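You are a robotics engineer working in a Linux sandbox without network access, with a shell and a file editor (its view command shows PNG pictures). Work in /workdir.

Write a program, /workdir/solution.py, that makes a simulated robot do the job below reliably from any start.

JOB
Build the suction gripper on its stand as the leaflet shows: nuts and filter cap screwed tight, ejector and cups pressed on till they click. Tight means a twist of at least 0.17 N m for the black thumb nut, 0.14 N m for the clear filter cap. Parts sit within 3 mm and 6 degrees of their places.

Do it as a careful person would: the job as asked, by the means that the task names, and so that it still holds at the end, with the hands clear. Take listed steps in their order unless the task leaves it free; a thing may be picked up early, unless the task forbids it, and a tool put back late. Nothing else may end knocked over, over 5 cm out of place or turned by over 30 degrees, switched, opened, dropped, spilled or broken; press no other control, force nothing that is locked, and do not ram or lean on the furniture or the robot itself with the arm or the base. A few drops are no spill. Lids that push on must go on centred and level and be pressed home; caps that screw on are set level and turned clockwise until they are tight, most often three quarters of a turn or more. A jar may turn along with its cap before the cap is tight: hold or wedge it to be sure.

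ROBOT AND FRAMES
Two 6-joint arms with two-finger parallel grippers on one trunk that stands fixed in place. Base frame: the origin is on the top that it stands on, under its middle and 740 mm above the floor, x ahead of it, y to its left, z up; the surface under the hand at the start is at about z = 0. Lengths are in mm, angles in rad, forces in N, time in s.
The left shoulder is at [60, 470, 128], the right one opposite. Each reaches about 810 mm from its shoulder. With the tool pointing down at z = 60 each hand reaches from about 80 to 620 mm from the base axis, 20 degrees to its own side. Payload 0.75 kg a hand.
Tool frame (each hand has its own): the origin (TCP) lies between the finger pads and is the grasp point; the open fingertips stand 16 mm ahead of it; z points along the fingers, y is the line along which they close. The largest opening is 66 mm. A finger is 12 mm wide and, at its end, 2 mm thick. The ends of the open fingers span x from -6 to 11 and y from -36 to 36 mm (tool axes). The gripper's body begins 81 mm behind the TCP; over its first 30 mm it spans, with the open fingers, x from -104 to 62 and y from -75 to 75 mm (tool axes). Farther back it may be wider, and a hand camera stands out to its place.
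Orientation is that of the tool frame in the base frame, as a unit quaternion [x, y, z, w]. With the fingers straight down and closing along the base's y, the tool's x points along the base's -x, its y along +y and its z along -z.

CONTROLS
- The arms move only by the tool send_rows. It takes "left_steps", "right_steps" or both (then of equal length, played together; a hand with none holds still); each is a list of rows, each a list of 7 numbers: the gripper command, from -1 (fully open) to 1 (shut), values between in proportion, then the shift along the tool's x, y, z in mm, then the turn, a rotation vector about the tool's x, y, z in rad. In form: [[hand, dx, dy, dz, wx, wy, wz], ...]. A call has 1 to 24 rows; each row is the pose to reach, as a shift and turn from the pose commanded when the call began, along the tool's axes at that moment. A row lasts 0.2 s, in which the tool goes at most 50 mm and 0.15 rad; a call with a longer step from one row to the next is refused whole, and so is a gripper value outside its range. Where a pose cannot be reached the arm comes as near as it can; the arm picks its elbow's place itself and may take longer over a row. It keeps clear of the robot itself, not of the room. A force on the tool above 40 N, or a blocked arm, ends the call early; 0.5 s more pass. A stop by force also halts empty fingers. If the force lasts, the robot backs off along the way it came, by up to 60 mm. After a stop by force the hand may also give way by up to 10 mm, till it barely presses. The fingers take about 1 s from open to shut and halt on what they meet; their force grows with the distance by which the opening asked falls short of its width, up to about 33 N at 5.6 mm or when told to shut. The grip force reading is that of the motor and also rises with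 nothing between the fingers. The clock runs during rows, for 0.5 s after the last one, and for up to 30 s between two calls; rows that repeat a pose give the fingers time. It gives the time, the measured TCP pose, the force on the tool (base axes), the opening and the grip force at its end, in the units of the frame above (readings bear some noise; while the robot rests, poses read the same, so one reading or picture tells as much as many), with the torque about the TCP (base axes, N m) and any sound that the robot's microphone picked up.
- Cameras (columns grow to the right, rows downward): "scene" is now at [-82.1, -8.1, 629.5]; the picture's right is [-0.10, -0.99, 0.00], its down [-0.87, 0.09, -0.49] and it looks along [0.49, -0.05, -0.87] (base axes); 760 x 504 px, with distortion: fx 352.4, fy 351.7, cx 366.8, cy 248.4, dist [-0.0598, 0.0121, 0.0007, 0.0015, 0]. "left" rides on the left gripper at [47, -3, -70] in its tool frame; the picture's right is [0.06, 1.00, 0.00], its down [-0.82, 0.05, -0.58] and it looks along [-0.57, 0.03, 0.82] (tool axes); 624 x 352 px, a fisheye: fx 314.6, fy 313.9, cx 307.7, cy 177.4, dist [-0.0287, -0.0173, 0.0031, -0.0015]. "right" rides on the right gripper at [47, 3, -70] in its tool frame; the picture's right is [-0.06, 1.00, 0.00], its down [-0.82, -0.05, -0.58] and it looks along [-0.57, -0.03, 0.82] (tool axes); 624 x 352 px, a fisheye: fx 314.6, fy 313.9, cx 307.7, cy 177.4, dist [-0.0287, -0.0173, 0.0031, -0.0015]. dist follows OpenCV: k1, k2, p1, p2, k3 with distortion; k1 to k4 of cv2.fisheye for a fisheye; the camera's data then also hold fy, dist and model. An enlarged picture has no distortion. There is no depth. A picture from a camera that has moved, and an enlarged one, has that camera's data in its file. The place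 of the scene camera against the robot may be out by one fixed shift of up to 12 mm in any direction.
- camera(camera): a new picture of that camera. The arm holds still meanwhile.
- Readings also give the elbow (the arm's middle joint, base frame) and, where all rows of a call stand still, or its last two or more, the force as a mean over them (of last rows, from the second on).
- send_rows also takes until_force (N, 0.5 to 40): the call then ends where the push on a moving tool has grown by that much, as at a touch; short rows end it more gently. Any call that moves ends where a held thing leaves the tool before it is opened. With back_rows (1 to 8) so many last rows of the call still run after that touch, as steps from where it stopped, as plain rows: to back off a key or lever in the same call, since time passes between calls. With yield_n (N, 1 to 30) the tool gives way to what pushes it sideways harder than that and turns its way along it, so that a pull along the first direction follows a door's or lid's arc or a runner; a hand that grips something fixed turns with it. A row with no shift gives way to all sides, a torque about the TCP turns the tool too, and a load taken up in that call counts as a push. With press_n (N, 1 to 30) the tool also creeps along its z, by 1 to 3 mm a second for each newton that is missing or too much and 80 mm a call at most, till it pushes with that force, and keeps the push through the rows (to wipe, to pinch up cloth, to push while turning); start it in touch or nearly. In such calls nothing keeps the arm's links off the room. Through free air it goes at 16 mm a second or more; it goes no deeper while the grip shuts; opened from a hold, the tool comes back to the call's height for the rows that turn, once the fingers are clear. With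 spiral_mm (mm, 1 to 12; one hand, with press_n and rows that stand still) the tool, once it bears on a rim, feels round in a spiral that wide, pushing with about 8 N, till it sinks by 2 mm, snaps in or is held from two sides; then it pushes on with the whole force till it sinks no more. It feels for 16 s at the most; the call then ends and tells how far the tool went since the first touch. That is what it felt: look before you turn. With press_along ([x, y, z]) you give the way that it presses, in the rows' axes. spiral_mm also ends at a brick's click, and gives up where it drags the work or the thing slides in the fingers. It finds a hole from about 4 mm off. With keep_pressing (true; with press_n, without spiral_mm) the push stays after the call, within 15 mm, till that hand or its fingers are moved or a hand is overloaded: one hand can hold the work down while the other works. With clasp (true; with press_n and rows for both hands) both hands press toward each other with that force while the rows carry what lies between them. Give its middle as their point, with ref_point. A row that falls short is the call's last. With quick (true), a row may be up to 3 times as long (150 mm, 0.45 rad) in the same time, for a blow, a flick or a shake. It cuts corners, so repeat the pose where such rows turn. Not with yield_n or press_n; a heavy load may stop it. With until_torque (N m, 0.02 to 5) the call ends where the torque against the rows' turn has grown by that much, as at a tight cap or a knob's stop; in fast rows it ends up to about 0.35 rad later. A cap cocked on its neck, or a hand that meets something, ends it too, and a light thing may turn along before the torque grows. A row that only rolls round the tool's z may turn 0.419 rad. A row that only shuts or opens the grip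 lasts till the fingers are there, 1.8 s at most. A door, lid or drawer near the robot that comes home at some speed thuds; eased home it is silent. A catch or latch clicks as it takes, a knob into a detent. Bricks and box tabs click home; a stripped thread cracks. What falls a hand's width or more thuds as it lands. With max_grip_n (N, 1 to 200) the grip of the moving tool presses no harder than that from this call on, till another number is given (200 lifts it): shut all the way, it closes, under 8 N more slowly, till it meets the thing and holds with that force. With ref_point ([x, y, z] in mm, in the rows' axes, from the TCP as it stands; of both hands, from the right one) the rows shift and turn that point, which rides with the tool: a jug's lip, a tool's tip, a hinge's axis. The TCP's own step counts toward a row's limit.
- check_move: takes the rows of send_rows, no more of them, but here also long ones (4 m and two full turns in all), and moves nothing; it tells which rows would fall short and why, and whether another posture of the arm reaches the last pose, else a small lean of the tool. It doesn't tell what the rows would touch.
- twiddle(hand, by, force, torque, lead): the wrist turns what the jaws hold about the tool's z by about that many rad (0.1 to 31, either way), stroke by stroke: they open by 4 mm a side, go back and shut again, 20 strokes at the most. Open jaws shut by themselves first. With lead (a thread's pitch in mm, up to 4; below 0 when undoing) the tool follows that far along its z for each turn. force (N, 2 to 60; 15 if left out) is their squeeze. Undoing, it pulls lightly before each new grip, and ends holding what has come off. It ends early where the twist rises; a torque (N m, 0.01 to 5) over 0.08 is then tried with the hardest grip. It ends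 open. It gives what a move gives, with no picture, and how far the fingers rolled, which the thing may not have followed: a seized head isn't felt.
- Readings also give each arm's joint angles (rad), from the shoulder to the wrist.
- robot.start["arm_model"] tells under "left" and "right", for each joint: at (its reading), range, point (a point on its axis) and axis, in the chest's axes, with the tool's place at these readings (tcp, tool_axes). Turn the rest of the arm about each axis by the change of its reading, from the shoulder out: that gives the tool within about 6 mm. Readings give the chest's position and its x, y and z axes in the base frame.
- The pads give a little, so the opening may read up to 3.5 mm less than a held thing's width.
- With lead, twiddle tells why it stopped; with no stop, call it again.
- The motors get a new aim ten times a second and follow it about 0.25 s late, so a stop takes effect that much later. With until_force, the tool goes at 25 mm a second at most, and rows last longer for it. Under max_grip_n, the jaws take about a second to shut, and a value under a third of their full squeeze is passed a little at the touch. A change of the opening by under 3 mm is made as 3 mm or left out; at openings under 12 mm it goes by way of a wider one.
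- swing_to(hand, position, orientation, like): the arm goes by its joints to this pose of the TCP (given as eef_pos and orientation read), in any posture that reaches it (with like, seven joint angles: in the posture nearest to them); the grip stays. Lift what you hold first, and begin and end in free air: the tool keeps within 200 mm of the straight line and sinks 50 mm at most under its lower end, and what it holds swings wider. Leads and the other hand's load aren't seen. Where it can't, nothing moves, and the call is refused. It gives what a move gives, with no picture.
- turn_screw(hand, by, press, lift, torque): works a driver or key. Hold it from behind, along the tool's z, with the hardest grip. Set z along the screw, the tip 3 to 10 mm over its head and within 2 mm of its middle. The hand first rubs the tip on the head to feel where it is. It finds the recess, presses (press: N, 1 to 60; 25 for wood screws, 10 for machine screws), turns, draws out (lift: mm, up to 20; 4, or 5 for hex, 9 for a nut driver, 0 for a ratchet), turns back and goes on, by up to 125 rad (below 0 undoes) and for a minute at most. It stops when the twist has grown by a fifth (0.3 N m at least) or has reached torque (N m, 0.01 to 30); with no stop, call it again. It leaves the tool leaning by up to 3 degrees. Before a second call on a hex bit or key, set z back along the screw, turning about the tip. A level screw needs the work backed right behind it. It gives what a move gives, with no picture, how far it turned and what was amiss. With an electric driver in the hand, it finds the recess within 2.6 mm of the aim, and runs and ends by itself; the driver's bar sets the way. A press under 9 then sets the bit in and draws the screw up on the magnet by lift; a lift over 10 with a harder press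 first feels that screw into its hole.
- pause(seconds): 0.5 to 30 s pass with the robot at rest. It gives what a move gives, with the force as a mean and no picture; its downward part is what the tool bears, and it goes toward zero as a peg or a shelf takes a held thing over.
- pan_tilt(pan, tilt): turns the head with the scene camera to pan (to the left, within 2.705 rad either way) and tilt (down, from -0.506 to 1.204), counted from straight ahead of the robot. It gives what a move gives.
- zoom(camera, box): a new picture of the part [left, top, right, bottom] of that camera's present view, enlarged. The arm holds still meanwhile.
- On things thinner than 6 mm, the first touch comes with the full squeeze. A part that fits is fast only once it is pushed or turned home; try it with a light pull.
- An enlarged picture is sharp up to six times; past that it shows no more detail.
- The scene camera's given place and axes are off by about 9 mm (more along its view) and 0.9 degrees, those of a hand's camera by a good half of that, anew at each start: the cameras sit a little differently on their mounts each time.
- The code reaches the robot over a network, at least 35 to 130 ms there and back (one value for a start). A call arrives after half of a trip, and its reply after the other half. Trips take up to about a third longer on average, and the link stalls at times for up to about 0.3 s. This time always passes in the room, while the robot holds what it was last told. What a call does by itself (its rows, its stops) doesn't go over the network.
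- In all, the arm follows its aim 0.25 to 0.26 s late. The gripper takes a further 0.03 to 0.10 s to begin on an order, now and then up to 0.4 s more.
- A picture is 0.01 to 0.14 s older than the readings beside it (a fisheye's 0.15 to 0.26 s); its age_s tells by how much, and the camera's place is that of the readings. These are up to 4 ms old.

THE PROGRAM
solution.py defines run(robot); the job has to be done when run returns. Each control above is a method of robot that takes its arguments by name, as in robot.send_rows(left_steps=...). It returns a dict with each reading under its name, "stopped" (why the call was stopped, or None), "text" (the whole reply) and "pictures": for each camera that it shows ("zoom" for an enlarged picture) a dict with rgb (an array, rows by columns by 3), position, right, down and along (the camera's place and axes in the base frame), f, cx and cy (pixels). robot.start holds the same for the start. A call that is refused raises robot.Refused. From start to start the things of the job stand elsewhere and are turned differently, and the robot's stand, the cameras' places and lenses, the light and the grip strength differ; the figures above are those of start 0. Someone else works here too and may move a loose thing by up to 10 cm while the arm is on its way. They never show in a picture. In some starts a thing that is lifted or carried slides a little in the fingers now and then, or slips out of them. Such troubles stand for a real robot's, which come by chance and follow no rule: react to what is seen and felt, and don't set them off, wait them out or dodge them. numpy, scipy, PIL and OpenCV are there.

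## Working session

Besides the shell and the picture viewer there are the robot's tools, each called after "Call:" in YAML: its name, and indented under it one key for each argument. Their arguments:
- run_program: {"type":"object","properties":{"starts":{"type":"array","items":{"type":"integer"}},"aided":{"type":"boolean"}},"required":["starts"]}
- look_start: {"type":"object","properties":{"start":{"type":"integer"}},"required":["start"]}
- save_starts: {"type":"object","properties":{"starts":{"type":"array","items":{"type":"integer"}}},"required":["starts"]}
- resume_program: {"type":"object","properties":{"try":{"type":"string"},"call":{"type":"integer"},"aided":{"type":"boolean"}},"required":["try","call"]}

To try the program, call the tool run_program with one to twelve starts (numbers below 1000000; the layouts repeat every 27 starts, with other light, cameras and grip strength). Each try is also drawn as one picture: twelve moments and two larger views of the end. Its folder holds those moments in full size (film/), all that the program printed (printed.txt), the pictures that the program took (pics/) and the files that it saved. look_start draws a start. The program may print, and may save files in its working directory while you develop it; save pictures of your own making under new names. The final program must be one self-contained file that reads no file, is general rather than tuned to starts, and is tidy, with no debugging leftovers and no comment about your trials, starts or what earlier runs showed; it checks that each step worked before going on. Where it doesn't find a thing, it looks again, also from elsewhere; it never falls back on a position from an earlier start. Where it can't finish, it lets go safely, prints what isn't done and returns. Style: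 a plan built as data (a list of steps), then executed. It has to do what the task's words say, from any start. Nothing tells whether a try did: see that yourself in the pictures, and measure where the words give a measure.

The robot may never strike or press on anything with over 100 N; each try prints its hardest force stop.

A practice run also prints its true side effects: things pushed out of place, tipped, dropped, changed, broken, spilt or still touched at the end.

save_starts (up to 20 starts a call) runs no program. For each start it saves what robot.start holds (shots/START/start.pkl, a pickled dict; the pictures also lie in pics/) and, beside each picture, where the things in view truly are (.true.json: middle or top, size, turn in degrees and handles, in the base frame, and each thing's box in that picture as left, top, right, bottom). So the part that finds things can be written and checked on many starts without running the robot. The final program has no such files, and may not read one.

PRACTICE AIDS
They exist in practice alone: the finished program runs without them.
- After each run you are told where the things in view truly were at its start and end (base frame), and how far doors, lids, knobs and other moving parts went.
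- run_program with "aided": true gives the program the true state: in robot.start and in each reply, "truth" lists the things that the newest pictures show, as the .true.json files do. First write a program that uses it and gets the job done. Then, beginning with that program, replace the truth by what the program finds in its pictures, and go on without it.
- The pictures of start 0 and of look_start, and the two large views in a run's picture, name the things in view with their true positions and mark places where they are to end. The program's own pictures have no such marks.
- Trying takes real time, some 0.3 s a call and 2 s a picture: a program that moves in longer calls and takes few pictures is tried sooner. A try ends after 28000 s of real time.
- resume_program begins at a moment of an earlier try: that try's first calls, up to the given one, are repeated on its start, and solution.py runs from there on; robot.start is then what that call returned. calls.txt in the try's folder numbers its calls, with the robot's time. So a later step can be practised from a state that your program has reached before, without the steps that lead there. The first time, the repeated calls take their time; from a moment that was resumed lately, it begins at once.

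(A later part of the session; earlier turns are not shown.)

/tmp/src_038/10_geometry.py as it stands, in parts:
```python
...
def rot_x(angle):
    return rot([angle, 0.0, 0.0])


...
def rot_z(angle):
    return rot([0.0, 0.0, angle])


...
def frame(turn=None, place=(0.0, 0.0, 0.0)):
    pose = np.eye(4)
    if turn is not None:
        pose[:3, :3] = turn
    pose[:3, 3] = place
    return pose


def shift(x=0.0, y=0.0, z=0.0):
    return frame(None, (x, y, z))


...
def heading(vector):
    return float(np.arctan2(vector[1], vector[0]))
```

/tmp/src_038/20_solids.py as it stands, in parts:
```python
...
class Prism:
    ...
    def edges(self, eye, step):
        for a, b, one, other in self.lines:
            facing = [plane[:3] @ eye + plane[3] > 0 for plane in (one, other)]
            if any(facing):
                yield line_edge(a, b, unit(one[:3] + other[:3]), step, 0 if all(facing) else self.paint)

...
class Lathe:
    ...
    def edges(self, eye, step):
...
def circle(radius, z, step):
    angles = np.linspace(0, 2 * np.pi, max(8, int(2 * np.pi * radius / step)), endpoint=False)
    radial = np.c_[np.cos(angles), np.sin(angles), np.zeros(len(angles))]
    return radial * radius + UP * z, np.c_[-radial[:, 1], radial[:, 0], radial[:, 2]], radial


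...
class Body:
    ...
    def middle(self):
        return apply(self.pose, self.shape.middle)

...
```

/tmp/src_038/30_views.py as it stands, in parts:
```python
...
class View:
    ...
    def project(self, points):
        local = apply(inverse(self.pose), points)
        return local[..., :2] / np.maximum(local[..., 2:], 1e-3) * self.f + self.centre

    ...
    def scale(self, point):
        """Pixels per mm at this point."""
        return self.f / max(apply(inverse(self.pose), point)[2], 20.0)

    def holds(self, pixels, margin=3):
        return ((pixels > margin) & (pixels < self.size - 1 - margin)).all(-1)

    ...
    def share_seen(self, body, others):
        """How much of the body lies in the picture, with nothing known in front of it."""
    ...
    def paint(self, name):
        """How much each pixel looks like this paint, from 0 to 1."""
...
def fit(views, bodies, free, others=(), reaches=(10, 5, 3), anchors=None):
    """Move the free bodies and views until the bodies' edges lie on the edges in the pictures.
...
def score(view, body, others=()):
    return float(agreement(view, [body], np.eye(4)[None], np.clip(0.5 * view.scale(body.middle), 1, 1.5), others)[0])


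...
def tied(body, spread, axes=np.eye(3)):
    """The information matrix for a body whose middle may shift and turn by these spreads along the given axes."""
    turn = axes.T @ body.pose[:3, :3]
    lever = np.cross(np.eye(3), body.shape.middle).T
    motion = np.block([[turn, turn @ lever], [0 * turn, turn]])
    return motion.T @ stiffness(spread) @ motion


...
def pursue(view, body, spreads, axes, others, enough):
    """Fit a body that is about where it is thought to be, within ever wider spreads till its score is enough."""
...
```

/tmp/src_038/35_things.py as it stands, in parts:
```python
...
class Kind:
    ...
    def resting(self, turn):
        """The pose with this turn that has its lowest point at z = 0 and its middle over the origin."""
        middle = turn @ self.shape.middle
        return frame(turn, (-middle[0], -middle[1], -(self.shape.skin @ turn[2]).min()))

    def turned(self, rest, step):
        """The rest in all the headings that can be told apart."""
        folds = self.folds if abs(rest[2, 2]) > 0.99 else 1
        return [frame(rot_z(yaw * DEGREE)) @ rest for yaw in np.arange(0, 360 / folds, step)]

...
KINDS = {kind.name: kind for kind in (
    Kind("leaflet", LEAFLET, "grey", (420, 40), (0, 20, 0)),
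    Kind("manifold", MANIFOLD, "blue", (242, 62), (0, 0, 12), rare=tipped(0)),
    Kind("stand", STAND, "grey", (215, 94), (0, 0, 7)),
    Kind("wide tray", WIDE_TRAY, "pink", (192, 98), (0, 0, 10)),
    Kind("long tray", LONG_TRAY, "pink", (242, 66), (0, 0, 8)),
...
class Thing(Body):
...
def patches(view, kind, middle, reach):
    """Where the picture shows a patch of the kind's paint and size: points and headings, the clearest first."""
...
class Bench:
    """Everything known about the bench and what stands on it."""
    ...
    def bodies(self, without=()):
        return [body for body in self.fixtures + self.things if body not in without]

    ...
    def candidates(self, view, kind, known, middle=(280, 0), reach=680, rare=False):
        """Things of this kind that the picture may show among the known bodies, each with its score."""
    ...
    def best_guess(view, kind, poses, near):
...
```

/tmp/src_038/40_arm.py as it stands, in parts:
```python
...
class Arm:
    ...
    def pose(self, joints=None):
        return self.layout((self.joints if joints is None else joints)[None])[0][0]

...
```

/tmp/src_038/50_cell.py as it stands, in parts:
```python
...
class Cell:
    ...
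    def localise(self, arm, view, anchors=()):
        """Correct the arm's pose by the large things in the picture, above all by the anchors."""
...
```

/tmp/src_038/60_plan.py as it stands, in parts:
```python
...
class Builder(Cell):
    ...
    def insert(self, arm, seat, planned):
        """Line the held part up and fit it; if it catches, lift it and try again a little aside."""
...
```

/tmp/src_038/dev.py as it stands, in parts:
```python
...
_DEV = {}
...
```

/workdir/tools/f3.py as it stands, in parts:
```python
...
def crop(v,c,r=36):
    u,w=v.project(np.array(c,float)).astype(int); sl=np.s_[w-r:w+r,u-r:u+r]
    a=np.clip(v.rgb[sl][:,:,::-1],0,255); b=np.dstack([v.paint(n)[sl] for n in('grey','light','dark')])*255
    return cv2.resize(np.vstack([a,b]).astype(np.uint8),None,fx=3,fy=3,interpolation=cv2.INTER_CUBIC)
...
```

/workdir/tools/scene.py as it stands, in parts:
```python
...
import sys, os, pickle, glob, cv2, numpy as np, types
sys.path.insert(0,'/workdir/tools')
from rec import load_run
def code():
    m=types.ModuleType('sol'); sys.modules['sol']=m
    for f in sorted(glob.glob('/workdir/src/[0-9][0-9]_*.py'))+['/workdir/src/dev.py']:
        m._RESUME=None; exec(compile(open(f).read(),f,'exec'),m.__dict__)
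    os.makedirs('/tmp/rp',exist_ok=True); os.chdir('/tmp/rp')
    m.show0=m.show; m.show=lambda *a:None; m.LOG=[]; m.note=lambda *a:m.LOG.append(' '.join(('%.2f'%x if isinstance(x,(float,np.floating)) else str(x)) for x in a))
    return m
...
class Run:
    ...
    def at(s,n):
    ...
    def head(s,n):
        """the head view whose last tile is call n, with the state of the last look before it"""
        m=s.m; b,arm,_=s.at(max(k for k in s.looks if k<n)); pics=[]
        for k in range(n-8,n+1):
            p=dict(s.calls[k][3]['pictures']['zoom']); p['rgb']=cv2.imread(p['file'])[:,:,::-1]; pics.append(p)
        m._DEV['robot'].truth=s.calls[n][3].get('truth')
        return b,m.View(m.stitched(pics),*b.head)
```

View /tmp/a.png

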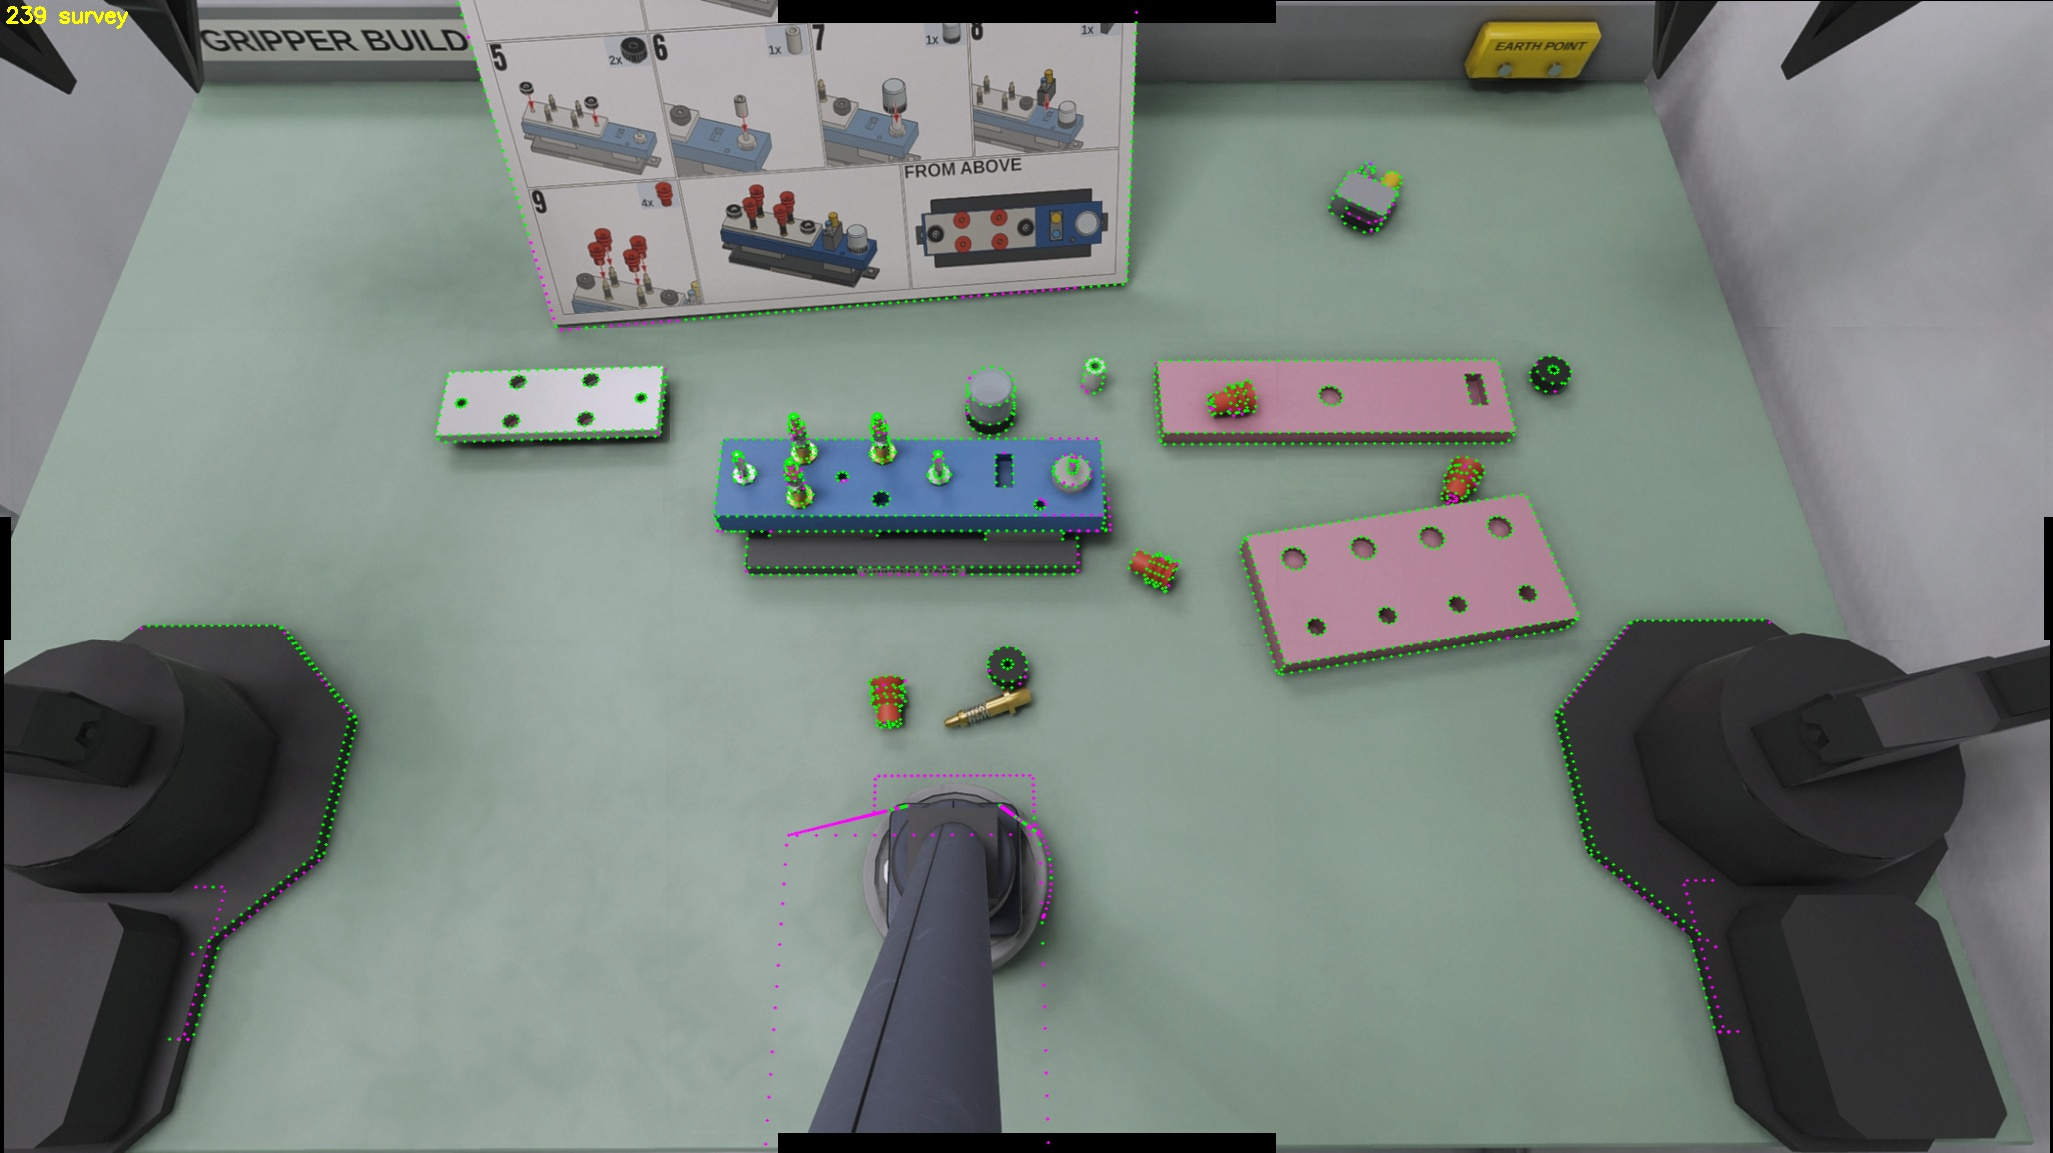

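```bash
cd /workdir; cat > /tmp/t8.py <<'E'
import sys,re; sys.path.insert(0,'/workdir/tools')
from scene import *
m=code()
R=Run(m,'038_start90')
for n in (204,239):
    b,view=R.head(n); B=b.bench; B.things=[t for t in B.things if t.fitted or t.kind.name!='plunger']
    kind=m.KINDS['plunger']
    print([ (p.round().tolist()) for p,_ in m.patches(view,kind,(280,0),680)][:12])
    bg=m.Bench.best_guess
    def spy(view,kind,poses,near):
        r=bg(view,kind,poses,near); print('   guess',r.middle.round(),round(np.degrees(np.arccos(r.pose[2,2]))),round(m.heading(r.pose[:3,2])*57.3),round(float(r.score),2)); return r
    m.Bench.best_guess=staticmethod(spy)
    for rare in (False,True):
        print(rare,[(t.middle.round().tolist(),round(t.score,2)) for t in B.candidates(view,kind,B.bodies(),rare=rare)])
    m.Bench.best_guess=staticmethod(bg)
    p=view.project(np.array([106.,-18,7])).astype(int); crop=view.rgb[p[1]-60:p[1]+60,p[0]-80:p[0]+80]; y=view.paint('yellow')[p[1]-60:p[1]+60,p[0]-80:p[0]+80]
    cv2.imwrite('/tmp/a.png',cv2.resize(np.hstack([crop[:,:,::-1].clip(0,255),np.dstack([y*255]*3)]).astype(np.uint8),None,fx=3,fy=3))
E
python3 /tmp/t8.py
```

```text
[[528.0, -332.0, 15.0], [248.0, 102.0, 15.0], [108.0, -36.0, 15.0], [282.0, 50.0, 15.0], [698.0, -526.0, 15.0], [644.0, -418.0, 15.0], [642.0, -496.0, 15.0], [642.0, -456.0, 15.0], [642.0, -472.0, 15.0], [304.0, 52.0, 15.0], [304.0, 54.0, 15.0], [642.0, -432.0, 15.0]]
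   guess [104. -38.  28.] 0 0 0.22
   guess [ 658. -424.   28.] 0 0 0.28
   guess [ 644. -498.   28.] 0 0 0.28
   guess [ 654. -462.   28.] 0 0 0.24
   guess [ 654. -476.   28.] 0 0 0.25
   guess [ 652. -422.   28.] 0 0 0.28
   guess [94. -0. 28.] 0 0 0.13
False [([656.0, -424.0, 27.0], 0.26), ([643.0, -498.0, 27.0], 0.25), ([653.0, -423.0, 28.0], 0.28)]
   guess [103. -35.  26.] 30 147 0.44
   guess [101. -24.  19.] 55 126 0.33
   guess [103. -19.  11.] 78 115 0.36
   guess [105. -18.   7.] 98 104 0.26
   guess [ 646. -430.   26.] 30 -4 0.4
   guess [ 639. -422.   19.] 55 180 0.37
   guess [ 679. -432.   11.] 78 -25 0.37
   guess [ 677. -429.    7.] 98 -25 0.35
   guess [ 646. -500.   26.] 30 158 0.43
   guess [ 639. -493.   19.] 55 147 0.42
   guess [ 672. -516.   11.] 78 -36 0.38
   guess [ 671. -516.    7.] 98 -36 0.4
   guess [ 646. -450.   26.] 30 -4 0.4
   guess [ 639. -458.   19.] 55 169 0.35
   guess [ 651. -438.   11.] 78 115 0.34
   guess [ 655. -483.    7.] 98 -90 0.34
   guess [ 646. -472.   26.] 30 -4 0.39
   guess [ 639. -486.   19.] 55 169 0.37
   guess [ 651. -451.   11.] 78 104 0.32
   guess [ 655. -483.    7.] 98 -90 0.34
   guess [ 646. -430.   26.] 30 -4 0.41
   guess [ 639. -422.   19.] 55 180 0.37
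   guess [ 651. -437.   11.] 78 115 0.33
   guess [ 673. -429.    7.] 98 -15 0.34
   guess [93. -3. 26.] 30 147 0.3
   guess [ 99. -18.  19.] 55 -90 0.26
   guess [102. -18.  11.] 78 -79 0.21
   guess [100. -17.   7.] 98 -68 0.19
True [([103.0, -18.0, 11.0], 0.35), ([643.0, -429.0, 28.0], 0.36), ([646.0, -500.0, 26.0], 0.34), ([649.0, -439.0, 11.0], 0.26), ([646.0, -472.0, 24.0], 0.3), ([643.0, -430.0, 28.0], 0.36), ([92.0, -3.0, 26.0], 0.26)]
[[528.0, -332.0, 15.0], [248.0, 102.0, 15.0], [108.0, -36.0, 15.0], [282.0, 50.0, 15.0], [698.0, -526.0, 15.0], [644.0, -418.0, 15.0], [642.0, -496.0, 15.0], [642.0, -456.0, 15.0], [642.0, -472.0, 15.0], [304.0, 52.0, 15.0], [304.0, 54.0, 15.0], [642.0, -432.0, 15.0]]
   guess [104. -38.  28.] 0 0 0.22
   guess [ 658. -424.   28.] 0 0 0.28
   guess [ 644. -498.   28.] 0 0 0.28
   guess [ 654. -460.   28.] 0 0 0.24
   guess [ 654. -476.   28.] 0 0 0.25
   guess [ 652. -422.   28.] 0 0 0.28
   guess [94. -0. 28.] 0 0 0.13
False [([656.0, -424.0, 27.0], 0.26), ([643.0, -498.0, 27.0], 0.25), ([653.0, -422.0, 28.0], 0.28)]
   guess [103. -35.  26.] 30 147 0.45
   guess [101. -24.  19.] 55 126 0.33
   guess [103. -19.  11.] 78 115 0.36
   guess [105. -18.   7.] 98 104 0.26
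   guess [ 646. -430.   26.] 30 -4 0.41
   guess [ 639. -422.   19.] 55 180 0.37
   guess [ 679. -432.   11.] 78 -25 0.36
   guess [ 677. -429.    7.] 98 -25 0.35
   guess [ 646. -500.   26.] 30 158 0.43
   guess [ 639. -493.   19.] 55 147 0.42
   guess [ 672. -516.   11.] 78 -36 0.38
   guess [ 671. -516.    7.] 98 -36 0.39
   guess [ 646. -450.   26.] 30 -4 0.4
   guess [ 639. -458.   19.] 55 169 0.35
   guess [ 651. -438.   11.] 78 115 0.34
   guess [ 655. -483.    7.] 98 -90 0.33
   guess [ 646. -472.   26.] 30 -4 0.39
   guess [ 639. -486.   19.] 55 169 0.38
   guess [ 651. -481.   11.] 78 -105 0.32
   guess [ 655. -483.    7.] 98 -90 0.33
   guess [ 646. -430.   26.] 30 -4 0.41
   guess [ 639. -422.   19.] 55 180 0.37
   guess [ 651. -437.   11.] 78 115 0.33
   guess [ 660. -445.    7.] 98 -116 0.33
   guess [93. -3. 26.] 30 147 0.3
   guess [ 99. -18.  19.] 55 -90 0.25
   guess [102. -18.  11.] 78 -79 0.21
   guess [100. -17.   7.] 98 -68 0.19
True [([103.0, -18.0, 11.0], 0.35), ([643.0, -429.0, 29.0], 0.35), ([673.0, -517.0, 8.0], 0.34), ([656.0, -484.0, 8.0], 0.28), ([650.0, -479.0, 11.0], 0.3), ([643.0, -429.0, 29.0], 0.35), ([92.0, -2.0, 25.0], 0.26)]
```

View /tmp/a.png

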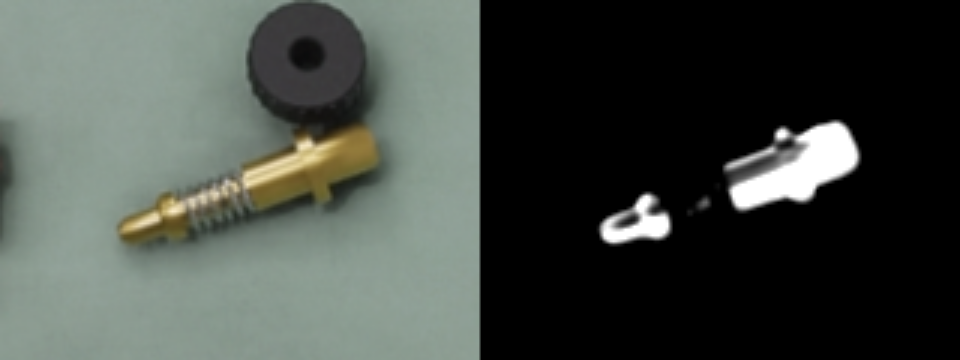

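```bash
cd /workdir; cat > /tmp/t8.py <<'E'
import sys,re; sys.path.insert(0,'/workdir/tools')
from scene import *
m=code()
R=Run(m,'038_start90')
b,view=R.head(239); B=b.bench; B.things=[t for t in B.things if t.fitted or t.kind.name!='plunger']
print([t for t in m._DEV['robot'].truth if 'plunger' in t['name'] and t['centre'][0]<120])
kind=m.KINDS['plunger']; ims=[]
for tilt in (78,90,98):
    rest=kind.resting(m.rot_x(tilt*m.DEGREE))
    poses=[m.shift(105,-18)@t for t in kind.turned(rest,2)]
    t=m.Bench.best_guess(view,kind,poses,B.bodies()); s0=t.score
    m.fit([view],[t],{t:m.tied(t,(4,4,2,8,8,10))},B.bodies(),(7,4,2))
    print(tilt,round(float(s0),2),t.middle,np.degrees(np.arccos(t.pose[2,2])),m.heading(t.pose[:3,2])*57.3,m.score(view,t,B.bodies()))
    p=view.project(np.array([106.,-18,7])).astype(int); crop=cv2.resize(view.rgb[p[1]-45:p[1]+45,p[0]-60:p[0]+60,::-1].clip(0,255).astype(np.uint8),None,fx=4,fy=4)
    for u in view.edges(t,B.bodies(),3)[1]: cv2.circle(crop,tuple(((u-p+[60,45]+.5)*4).astype(int)),2,(0,0,255),-1)
    ims.append(crop)
cv2.imwrite('/tmp/a.png',np.hstack(ims))
E
python3 /tmp/t8.py
```

```text
[{'name': 'brass plunger', 'centre': [106.0, -18.0, 7.0], 'size': [16.0, 16.0, 55.0], 'yaw': -154.0, 'tilt': 96, 'foot_top_z': [-7.0, 21.0]}]
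78 0.37 [103.4 -17.8   9.9] 83.93586305980489 111.77517925356283 0.4143585130572319
90 0.37 [104.5 -18.4   7.7] 95.15070741925256 108.08939279557285 0.41176151252298987
98 0.32 [104.3 -18.4   8.2] 95.20027326191935 108.14846920973008 0.4282767165165681
```

View /tmp/a.png

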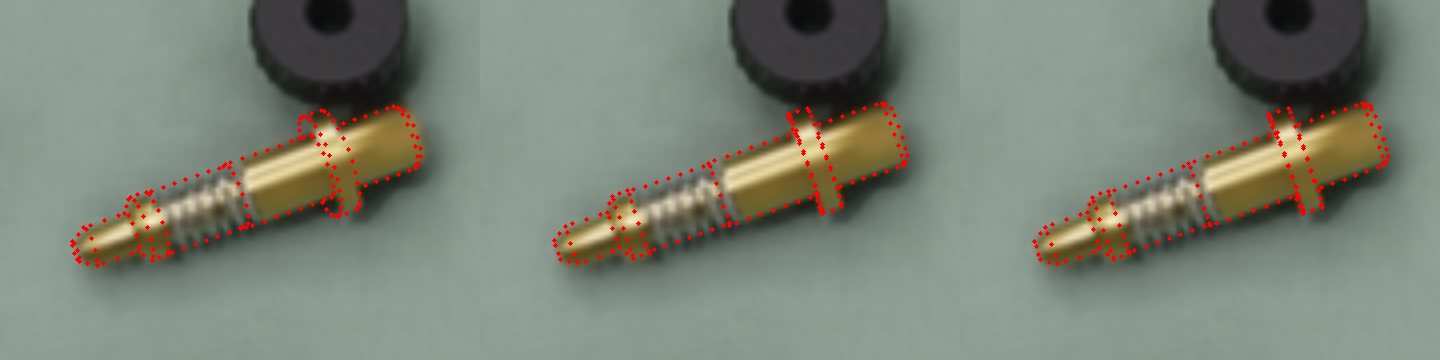

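```bash
cd /workdir; cat > /tmp/t9.py <<'E'
import sys,re; sys.path.insert(0,'/workdir/tools')
from scene import *
m=code()
R=Run(m,'038_start90'); kind=m.KINDS['plunger']
for n in sorted(R.looks):
    if not 204<n<345: continue
    b,arm,view=R.at(n); B=b.bench; B.things=[t for t in B.things if t.fitted or t.kind.name!='plunger']
    if not view.holds(view.project(np.array([106.,-18,7])),30): continue
    b.localise(arm,view)
    t=m.Thing(kind,m.shift(105,-18)@m.frame(m.rot_z((108+90)*m.DEGREE))@kind.resting(m.rot_x(96*m.DEGREE)))
    sh=view.share_seen(t,B.bodies())
    if sh<0.5: continue
    s=m.pursue(view,t,[(3,3,1,2,2,4)],np.eye(3),B.bodies(),1)
    c=B.candidates(view,kind,B.bodies(),middle=(106,-18),reach=80,rare=True)
    print(n,'seen',round(sh,2),'px/mm',round(view.scale(t.middle),1),'score',round(s,2),[(x.middle.round().tolist(),round(np.degrees(np.arccos(x.pose[2,2]))),round(x.score,2)) for x in c])
E
python3 /tmp/t9.py; grep -h "survey" runs/038_start*/log.txt | grep -o "('[a-z]*', [0-9.]*" | python3 -c "
import sys,collections,numpy as np
D=collections.defaultdict(list)
for l in sys.stdin: a,b=l.strip('(').split(', '); D[a].append(float(b))
for k,v in D.items(): print(k,len(v),np.percentile(v,[0,5,25,50,100]))"
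```

```text
207 seen 0.97 px/mm 1.0 score 0.29 [([120.0, -36.0, 26.0], 29, 0.34), ([111.0, -1.0, 26.0], 30, 0.22)]
209 seen 0.84 px/mm 0.7 score 0.37 [([121.0, -0.0, 19.0], 56, 0.29), ([109.0, -16.0, 7.0], 95, 0.3), ([109.0, -17.0, 7.0], 94, 0.29)]
216 seen 0.85 px/mm 0.7 score 0.35 [([123.0, -37.0, 18.0], 50, 0.37), ([120.0, -38.0, 19.0], 53, 0.37)]
223 seen 0.78 px/mm 0.7 score 0.26 [([105.0, -43.0, 7.0], 102, 0.36), ([120.0, 13.0, 19.0], 55, 0.36)]
228 seen 1.0 px/mm 1.6 score 0.59 [([105.0, -16.0, 6.0], 94, 0.57), ([100.0, -22.0, 19.0], 56, 0.27)]
242 seen 1.0 px/mm 1.6 score 0.58 [([106.0, -17.0, 5.0], 102, 0.41), ([101.0, -22.0, 19.0], 54, 0.26)]
251 seen 0.97 px/mm 1.0 score 0.29 [([107.0, -19.0, 12.0], 73, 0.33), ([111.0, -17.0, 19.0], 65, 0.24)]
256 seen 0.86 px/mm 0.7 score 0.37 [([105.0, -18.0, 7.0], 98, 0.36), ([121.0, -37.0, 19.0], 55, 0.38)]
263 seen 0.84 px/mm 0.7 score 0.36 [([120.0, 1.0, 19.0], 55, 0.26), ([111.0, -17.0, 7.0], 92, 0.29), ([110.0, -17.0, 7.0], 92, 0.29)]
285 seen 0.72 px/mm 0.7 score 0.21 [([124.0, -12.0, 18.0], 50, 0.36), ([123.0, 13.0, 19.0], 59, 0.29)]
290 seen 0.7 px/mm 0.5 score 0.24 [([106.0, -33.0, 6.0], 98, 0.34), ([105.0, -33.0, 6.0], 98, 0.34)]
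292 seen 0.62 px/mm 0.5 score 0.23 [([103.0, -29.0, 6.0], 98, 0.34), ([114.0, -42.0, 11.0], 73, 0.33)]
323 seen 0.8 px/mm 0.5 score 0.21 [([107.0, -32.0, 7.0], 99, 0.34), ([135.0, 22.0, 19.0], 49, 0.17)]
327 seen 1.0 px/mm 0.4 score 0.13 []
337 seen 0.71 px/mm 0.4 score 0.28 [([106.0, -37.0, 6.0], 96, 0.38)]
341 seen 0.76 px/mm 0.4 score 0.26 [([110.0, -37.0, 6.0], 99, 0.36), ([113.0, -2.0, 9.0], 75, 0.22)]
'leaflet' 26 [0.76 0.79 0.89 0.92 0.96]
'manifold' 16 [0.72 0.81 0.92 0.95 0.96]
'keeper' 24 [0.62  0.675 0.78  0.8   0.91 ]
'nut' 48 [0.65   0.6935 0.75   0.76   0.81  ]
'filter' 24 [0.7  0.7  0.7  0.72 0.77]
'ejector' 24 [0.6   0.606 0.64  0.655 0.76 ]
'cup' 100 [0.59  0.6   0.63  0.685 0.77 ]
'plunger' 64 [0.58   0.6015 0.63   0.65   0.7   ]
'cap' 24 [0.55 0.59 0.59 0.6  0.76]
```

```bash
cd /workdir; ls; wc -l src/*; cat build.sh; ls runs | tail -20
```

```text
build.sh
exp
pics
runs
shots
solution.py
src
start0
tools
    18 src/00_head.py
    92 src/10_geometry.py
   193 src/20_solids.py
    79 src/25_drawings.py
   305 src/30_views.py
   268 src/35_things.py
   316 src/40_arm.py
   195 src/45_grips.py
   311 src/50_cell.py
   274 src/60_plan.py
   101 src/dev.py
    42 src/kin0.py
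  2194 total
#!/bin/bash
# build.sh [run step]  -> development solution.py
cd /workdir
{ for f in src/[0-9][0-9]_*.py; do cat $f; echo; echo; done; if [ -n "$1" ]; then echo "_RESUME = ('$1', $2)"; else echo "_RESUME = None"; fi; cat src/dev.py; cat ${EXTRA:-/dev/null}; } > solution.py
python3 -c "import ast;ast.parse(open('/workdir/solution.py').read())" && python3 -m pyflakes solution.py 2>/dev/null | head
035_start61
035_start62
035_start63
035_start64
035_start65
035_start66
036_start55
037_start55
038_start54
038_start58
038_start59
038_start60
038_start62
038_start64
038_start65
038_start82
038_start84
038_start88
038_start90
038_start94
```

```bash
cd /workdir; cat src/00_head.py src/10_geometry.py src/20_solids.py src/25_drawings.py
```

```text
"""Builds the suction gripper on its stand, as its leaflet shows.

The head camera surveys the bench and the hand cameras correct the arms' readings. Each part is found by fitting
its drawing to the pictures, stood up if it lies, measured in the fingers, lined up by sight and then pushed or
screwed home. PLAN, at the end, lists the steps; each is checked before the next one begins.
"""
import collections
import contextlib
import functools
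import itertools

import cv2
import numpy as np
from scipy.linalg import block_diag
from scipy.spatial import ConvexHull
from scipy.spatial.transform import Rotation

DEGREE = np.pi / 180
# ---------------------------------------------------------------- rigid motions

UP = np.array([0.0, 0.0, 1.0])


def rot(vector):
    return cv2.Rodrigues(np.asarray(vector, float))[0]


def rot_x(angle):
    return rot([angle, 0.0, 0.0])


def rot_y(angle):
    return rot([0.0, angle, 0.0])


def rot_z(angle):
    return rot([0.0, 0.0, angle])


def turn_of(matrix):
    return Rotation.from_matrix(matrix[:3, :3]).as_rotvec()


def frame(turn=None, place=(0.0, 0.0, 0.0)):
    pose = np.eye(4)
    if turn is not None:
        pose[:3, :3] = turn
    pose[:3, 3] = place
    return pose


def shift(x=0.0, y=0.0, z=0.0):
    return frame(None, (x, y, z))


def raised(poses, height):
    return shift(z=height) @ poses


def inverse(pose):
    return frame(pose[:3, :3].T, -pose[:3, :3].T @ pose[:3, 3])


def apply(pose, points):
    return np.asarray(points, float) @ pose[:3, :3].T + pose[:3, 3]


def nudged(pose, step):
    """The pose after a small shift and turn along its own axes."""
    return pose @ frame(rot(step[3:]), step[:3])


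def offset(pose, origin):
    """Shift and turn from origin to pose, along the axes of origin."""
    relative = inverse(origin) @ pose
    return np.r_[relative[:3, 3], turn_of(relative)]


def gap(pose, origin):
    """Shift and turn from origin to pose, along the base's axes."""
    return np.r_[pose[:3, 3] - origin[:3, 3], turn_of(pose[:3, :3] @ origin[:3, :3].T)]


def unit(vectors):
    vectors = np.asarray(vectors, float)
    return vectors / np.maximum(np.linalg.norm(vectors, axis=-1, keepdims=True), 1e-9)


def norm(vector):
    return float(np.linalg.norm(vector))


def wrap(angle):
    return (angle + np.pi) % (2 * np.pi) - np.pi


def angle_between(a, b):
    return float(np.arccos(np.clip(unit(a) @ unit(b), -1, 1)))


def swing(a, b):
    """The shortest turn that takes direction a to direction b."""
    axis = np.cross(a, b)
    if norm(axis) < 1e-9:
        axis = np.cross(a, [0.6, 0.8, 0.01])
    return rot(unit(axis) * angle_between(a, b))


def heading(vector):
    return float(np.arctan2(vector[1], vector[0]))
# ---------------------------------------------------------------- solids and their edges

PAINTS = ("plain", "red", "yellow", "blue", "pink", "dark", "light", "grey")


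class Prism:
    """A convex solid, given by its corners."""

    def __init__(self, corners, paint="plain"):
        self.paint = PAINTS.index(paint)
        self.corners = np.array(corners, float)
        hull = ConvexHull(self.corners)
        planes = hull.equations
        self.planes = planes[np.unique(planes.round(3), axis=0, return_index=True)[1]]
        self.faces, self.lines = self.corners[hull.simplices], []
        for face, neighbours in enumerate(hull.neighbors):
            for other in neighbours[neighbours > face]:
                if planes[face, :3] @ planes[other, :3] < 0.97:
                    a, b = np.intersect1d(hull.simplices[face], hull.simplices[other])
                    self.lines.append((self.corners[a], self.corners[b], planes[face], planes[other]))

    def edges(self, eye, step):
        for a, b, one, other in self.lines:
            facing = [plane[:3] @ eye + plane[3] > 0 for plane in (one, other)]
            if any(facing):
                yield line_edge(a, b, unit(one[:3] + other[:3]), step, 0 if all(facing) else self.paint)

    def hides(self, points, rays):
        height = points @ self.planes[:, :3].T + self.planes[:, 3]
        rate = rays @ self.planes[:, :3].T
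        cut = -height / np.where(np.abs(rate) < 1e-9, 1e-9, rate)
        enter = np.where(rate <= -1e-9, cut, 0).max(1)
        return np.maximum(enter, 0) < np.where(rate > -1e-9, cut, 1).min(1)

    def skin(self, step):
        patches = []
        for face in self.faces:
            sides = np.linalg.norm(np.roll(face, 1, 0) - np.roll(face, -1, 0), axis=1)
            corner, a, b = np.roll(face, -sides.argmax(), 0)
            u, v = np.meshgrid(*[np.linspace(0, 1, int(norm(end - corner) / step) + 2) for end in (a, b)])
            inside = u + v < 1.001
            patches.append(corner + np.outer(u[inside], a - corner) + np.outer(v[inside], b - corner))
        return np.unique(np.vstack(patches).round(2), axis=0)


def block(x, y, z, paint="plain"):
    return Prism([(a, b, c) for a in x for b in y for c in z], paint)


class Lathe:
    """A solid of revolution about an upright axis; its outline is a rising list of (radius, height)."""

    def __init__(self, outline, paint="plain", at=(0.0, 0.0)):
        self.paint = PAINTS.index(paint)
        self.outline = np.array(outline, float)
        self.at = np.r_[at, 0.0]
        low, high = self.outline[:-1], self.outline[1:]
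        rising = high[:, 1] - low[:, 1] > 1e-3
        self.low, self.high = low[rising], high[rising]
        self.slope = (self.high[:, 0] - self.low[:, 0]) / (self.high[:, 1] - self.low[:, 1])
        along = unit(high - low)
        self.normals = np.vstack([[0, -1], np.c_[along[:, 1], -along[:, 0]], [0, 1]])

    def edges(self, eye, step):
        eye = eye - self.at
        for (radius, z), below, above in zip(self.outline, self.normals, self.normals[1:]):
            if below @ above < 0.9:
                points, tangents, radial = circle(radius, z, step)
                sight = eye - points
                facing = [(radial * sight).sum(1) * n[0] + sight[:, 2] * n[1] > 0 for n in (below, above)]
                out = unit(below + above)
                seen = facing[0] | facing[1]
                paint = np.where(facing[0] & facing[1], 0, self.paint)
                yield points[seen] + self.at, tangents[seen], (radial * out[0] + UP * out[1])[seen], paint[seen]
        away, bearing = max(np.hypot(eye[0], eye[1]), 1e-6), heading(eye)
        for low, high, slope in zip(self.low, self.high, self.slope):
            cosine = (low[0] + slope * (eye[2] - low[1])) / away
            if abs(cosine) < 1:
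                for side in (-1, 1):
                    angle = bearing + side * np.arccos(cosine)
                    radial = np.array([np.cos(angle), np.sin(angle), 0.0])
                    a, b = (self.at + radial * r + UP * z for r, z in (low, high))
                    yield line_edge(a, b, unit(radial - UP * slope), step, self.paint)

    def hides(self, points, rays):
        points = points - self.at
        climb = np.where(np.abs(rays[:, 2:]) < 1e-6, 1e-6, rays[:, 2:])
        a, b = (self.low[:, 1] - points[:, 2:]) / climb, (self.high[:, 1] - points[:, 2:]) / climb
        first, last = np.maximum(np.minimum(a, b), 0), np.minimum(np.maximum(a, b), 1)
        radius, growth = self.low[:, 0] + self.slope * (points[:, 2:] - self.low[:, 1]), self.slope * climb
        square = (rays[:, :2] ** 2).sum(1)[:, None] - growth ** 2
        linear = (rays[:, :2] * points[:, :2]).sum(1)[:, None] - radius * growth
        fixed = (points[:, :2] ** 2).sum(1)[:, None] - radius ** 2
        nearest = np.clip(-linear / np.maximum(square, 1e-9), first, last)
        least = np.min([square * t * t + 2 * linear * t + fixed for t in (first, last, nearest)], 0)
        return ((least < 0) & (first < last)).any(1)

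    def skin(self, step):
        rings = []
        closed = np.vstack([[0.5, self.outline[0, 1]], self.outline, [0.5, self.outline[-1, 1]]])
        for a, b in zip(closed, closed[1:]):
            for share in np.linspace(0, 1, int(norm(b - a) / step) + 1, endpoint=False):
                rings.append(circle(*(a + share * (b - a)), step)[0])
        return np.vstack(rings) + self.at


class Opening:
    """The rim of a round hole or a square pocket in a level face."""

    def __init__(self, at, size, paint="plain", facing=1):
        self.at, self.size, self.paint, self.facing = np.array(at, float), size, PAINTS.index(paint), facing

    def edges(self, eye, step):
        if (eye[2] - self.at[2]) * self.facing < 0.15 * norm(eye - self.at):
            return
        lift = UP * self.facing * 0.3
        if np.isscalar(self.size):
            points, tangents, radial = circle(self.size, 0.0, step / 1.5)
            yield points + self.at, tangents, unit(lift - radial), np.full(len(points), self.paint)
        else:
            corners = np.array([[1, 1, 0], [-1, 1, 0], [-1, -1, 0], [1, -1, 0]]) * np.r_[self.size, 0]
            for a, b in zip(corners, np.roll(corners, -1, 0)):
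                yield line_edge(a + self.at, b + self.at, unit(lift - unit(a + b)), step, self.paint)


def circle(radius, z, step):
    angles = np.linspace(0, 2 * np.pi, max(8, int(2 * np.pi * radius / step)), endpoint=False)
    radial = np.c_[np.cos(angles), np.sin(angles), np.zeros(len(angles))]
    return radial * radius + UP * z, np.c_[-radial[:, 1], radial[:, 0], radial[:, 2]], radial


def line_edge(a, b, out, step, paint):
    count = max(1, int(norm(b - a) / step))
    shares = (np.arange(count)[:, None] + 0.5) / count
    return a + shares * (b - a), np.tile(unit(b - a), (count, 1)), np.tile(out, (count, 1)), np.full(count, paint)


class Shape:
    """A rigid thing made of solids and openings; its rough solids take up room, but their edges aren't sought."""

    def __init__(self, *pieces, rough=(), spacing=2.5):
        self.pieces = pieces
        self.solids = [piece for piece in (*pieces, *rough) if not isinstance(piece, Opening)]
        self.skin = np.vstack([solid.skin(spacing) for solid in self.solids])
        self.dots = np.vstack([solid.skin(2.5 * spacing) for solid in self.solids])
        self.low, self.high = self.skin.min(0), self.skin.max(0)
        self.middle = (self.low + self.high) / 2
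        self.radius = float(np.linalg.norm(self.skin - self.middle, axis=1).max())

    def edges(self, eye, step):
        """Points, tangents, outward directions and paints of the edges that face the eye."""
        found = [edge for piece in self.pieces for edge in piece.edges(eye, step)]
        return [np.concatenate(column) for column in zip(*found)]

    def hides(self, points, eye):
        rays = eye - points
        share = np.clip(((self.middle - points) * rays).sum(1) / (rays ** 2).sum(1), 0, 1)
        near = np.linalg.norm(points + share[:, None] * rays - self.middle, axis=1) < self.radius + 1
        hidden = np.zeros(len(points), bool)
        if near.any():
            hidden[near] = np.any([solid.hides(points[near], rays[near]) for solid in self.solids], 0)
        return hidden


class Squashed:
    """A soft shape that is pressed flatter along one direction."""

    def __init__(self, shape, across):
        self.shape, self.middle, self.radius = shape, shape.middle, shape.radius
        self.forth = shift(*shape.middle) @ frame(np.eye(3) - 0.2 * np.outer(across, across)) @ shift(*-shape.middle)
        self.back = np.linalg.inv(self.forth)

    def edges(self, eye, step):
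        points, tangents, outs, paints = self.shape.edges(apply(self.back, eye), step)
        return apply(self.forth, points), tangents @ self.forth[:3, :3].T, outs, paints

    def hides(self, points, eye):
        return self.shape.hides(apply(self.back, points), apply(self.back, eye))


class Body:
    """A shape at a pose."""

    def __init__(self, shape, pose):
        self.shape, self.pose = shape, pose

    @property
    def middle(self):
        return apply(self.pose, self.shape.middle)

    @property
    def skin(self):
        return apply(self.pose, self.shape.skin)
# ---------------------------------------------------------------- drawings (mm; z is up as built)

PIN_PLACES = ((-43.0, 0.0), (81.0, -20.0))
STUD_PLACES = ((-104.0, 0.0), (18.0, 0.0))
PLUNGER_PLACES = ((-68.0, 16.0), (-18.0, 16.0), (-68.0, -16.0), (-18.0, -16.0))
BOSS_PLACE, POCKET_PLACE = (101.0, 0.0), (59.0, 5.0)
STAND_TOP = 28.0

STAND = Shape(
    block((-108, 107), (-45, 45), (0, 10.6), "grey"),
    block((-93, -23), (-24, 24), (10.6, 27), "light"),
    block((47, 97), (-27, 24), (10.6, 27), "light"),
    block((-130.6, 130.2), (-13, 13), (0, 2.3), "grey"),
    *[Lathe([(3, 27), (3, 40.2), (1.3, 43)], at=place) for place in PIN_PLACES])
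MANIFOLD = Shape(
    block((-121, 121), (-28, 28), (0, 20), "blue"),
    Lathe([(12, 20), (12, 27), (11, 28), (3, 28), (3, 37.5), (1.6, 40)], at=BOSS_PLACE),
    *[Lathe([(7, 20), (7, 23), (3, 23), (3, 44), (2, 46)], at=place) for place in STUD_PLACES],
    *[Opening((*place, 20), 5.35) for place in PLUNGER_PLACES],
    *[Opening((*place, 20), 3.5) for place in PIN_PLACES],
    Opening((*POCKET_PLACE, 20), (5.4, 12.4)))
KEEPER = Shape(
    block((-74, 74), (-26, 26), (0, 8), "light"),
    *[Opening((x, y, 8), 5.5) for x in (-25, 25) for y in (-16, 16)],
    *[Opening((x, 0, 8), 3.5) for x in (-61, 61)])
KEEPER_REST = Shape(block((-60, 60), (-17, 17), (0, 12), "pink"))
LONG_TRAY = Shape(
    block((-120, 120), (-30, 30), (0, 14), "pink"),
    Opening((-2, 0, 14), 8.0), Opening((100, 5, 14), (6.0, 13.0)))
WIDE_TRAY = Shape(
    block((-95, 95), (-45, 45), (0, 18), "pink"),
    *[Opening((x, y, 18), radius) for x in (-69, -23, 23, 69) for y, radius in ((24, 8.0), (-24, 5.7))])
PLUNGER = Shape(
    Lathe([(4.2, 0), (5, 1), (5, 12), (8, 12), (8, 15), (5, 15), (5, 29)], "yellow"),
    Lathe([(4.8, 29), (4.8, 42)]),
    Lathe([(5, 42), (5, 44.5), (3, 46), (3, 52.7), (1.6, 55)], "yellow"))
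NUT = Shape(Lathe([(7, 0), (7, 5), (11.8, 5), (11.8, 14.7)], "dark"),
            Opening((0, 0, 14.7), 3.2), Opening((0, 0, 0), 4.0, facing=-1))
FILTER = Shape(Lathe([(7, 0), (7, 22)], "grey"), Opening((0, 0, 22), 3.5), Opening((0, 0, 0), 3.5, facing=-1))
CAP = Shape(Lathe([(16.3, 0), (16.3, 13.4)], "dark"), Lathe([(15.9, 13.4), (15.9, 34.3)], "grey"),
            Opening((0, 0, 0), 12.5, facing=-1), rough=[Lathe([(12, 34), (12, 36)])])
CUP = Shape(Lathe([(7, 0), (7, 11), (10.5, 14), (8.1, 17), (10.5, 20), (8.1, 22.5), (11, 27)], "red"),
            Opening((0, 0, 0), 3.2, facing=-1))
EJECTOR = Shape(
    block((-9, 9), (-20, 20), (8, 37), "grey"), block((-5, 5), (-7, 17), (0, 8), "dark"),
    Lathe([(6.9, 37), (6.9, 55.5)], "yellow", at=(0, 9.7)),
    Lathe([(5.2, 37), (5.2, 44), (4.3, 44), (4.3, 53)], at=(0, -10.7)),
    Lathe([(4.6, 53), (4.6, 56)], "blue", at=(0, -10.7)))
LEAFLET = Shape(Prism([(x, y, z) for x in (-210, 210) for y, z in ((0, 0), (146, 265), (193, 0))], "grey"), spacing=3)
ARM_BASE = Shape(
    Prism([(a * x, b * y, z) for x, y in ((101.6, 42.1), (42.1, 101.6))
           for a in (-1, 1) for b in (-1, 1) for z in (0, 7.5)], "dark"),
    block((-140, -60), (-55.3, 55.3), (0, 7.5), "dark"),
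    rough=[Lathe([(68, 7), (68, 128)]), block((-200, -62), (-47, 47), (0, 70))], spacing=3)
ARM_GUARD = Shape(Lathe([(116, 0), (116, 70)]), spacing=3)
MAST = Shape(
    Lathe([(54, 0), (54, 12)], at=(4, 0)), block((-42, 46), (-42, 42), (0, 70)),
    Prism([(x, y, z) for x, z in ((-40, 70), (30, 70), (-125, 420), (-60, 420)) for y in (-24, 24)]), spacing=3)


@functools.cache
def hand_shape(opening):
    """A hand in its tool frame, with its fingers so many mm apart."""
    blade = [(x, y, z) for z, xs, ys in ((16, (-1.6, 8.5), (0, 1.5)), (-25, (-16.5, 16.5), (4.3, 19.3)))
             for x in xs for y in ys]
    root = [(x, y, z) for z, half, outer in ((-24, 16.5, 20), (-38, 24, 29), (-81, 30, 29))
            for x in (-half, half) for y in (4.5, outer)]
    blades, roots = ([Prism([(x, side * (y + opening / 2), z) for x, y, z in corners], "dark") for side in (-1, 1)]
                     for corners in (blade, root))
    spur = Prism([(x, y, z) for x, z in ((-102, -96), (-64, -114), (-73, -134), (-111, -117)) for y in (-21, 21)])
    palm = [block((-28, 28), (-66, 66), (-105, -81)), block((-32, 32), (-32, 32), (-200, -105)), spur]
    return Shape(*blades, rough=[*roots, *palm], spacing=16)


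@functools.cache
def hand_points(opening):
    """Points on the fingers' blades, and on the rest of the hand with its camera."""
    solids = [*hand_shape(opening).solids, block((32, 62), (-14, 14), (-105, -62))]
    return [np.vstack([solid.skin(step) for solid in group]) for group, step in ((solids[:2], 5), (solids[2:], 18))]
```

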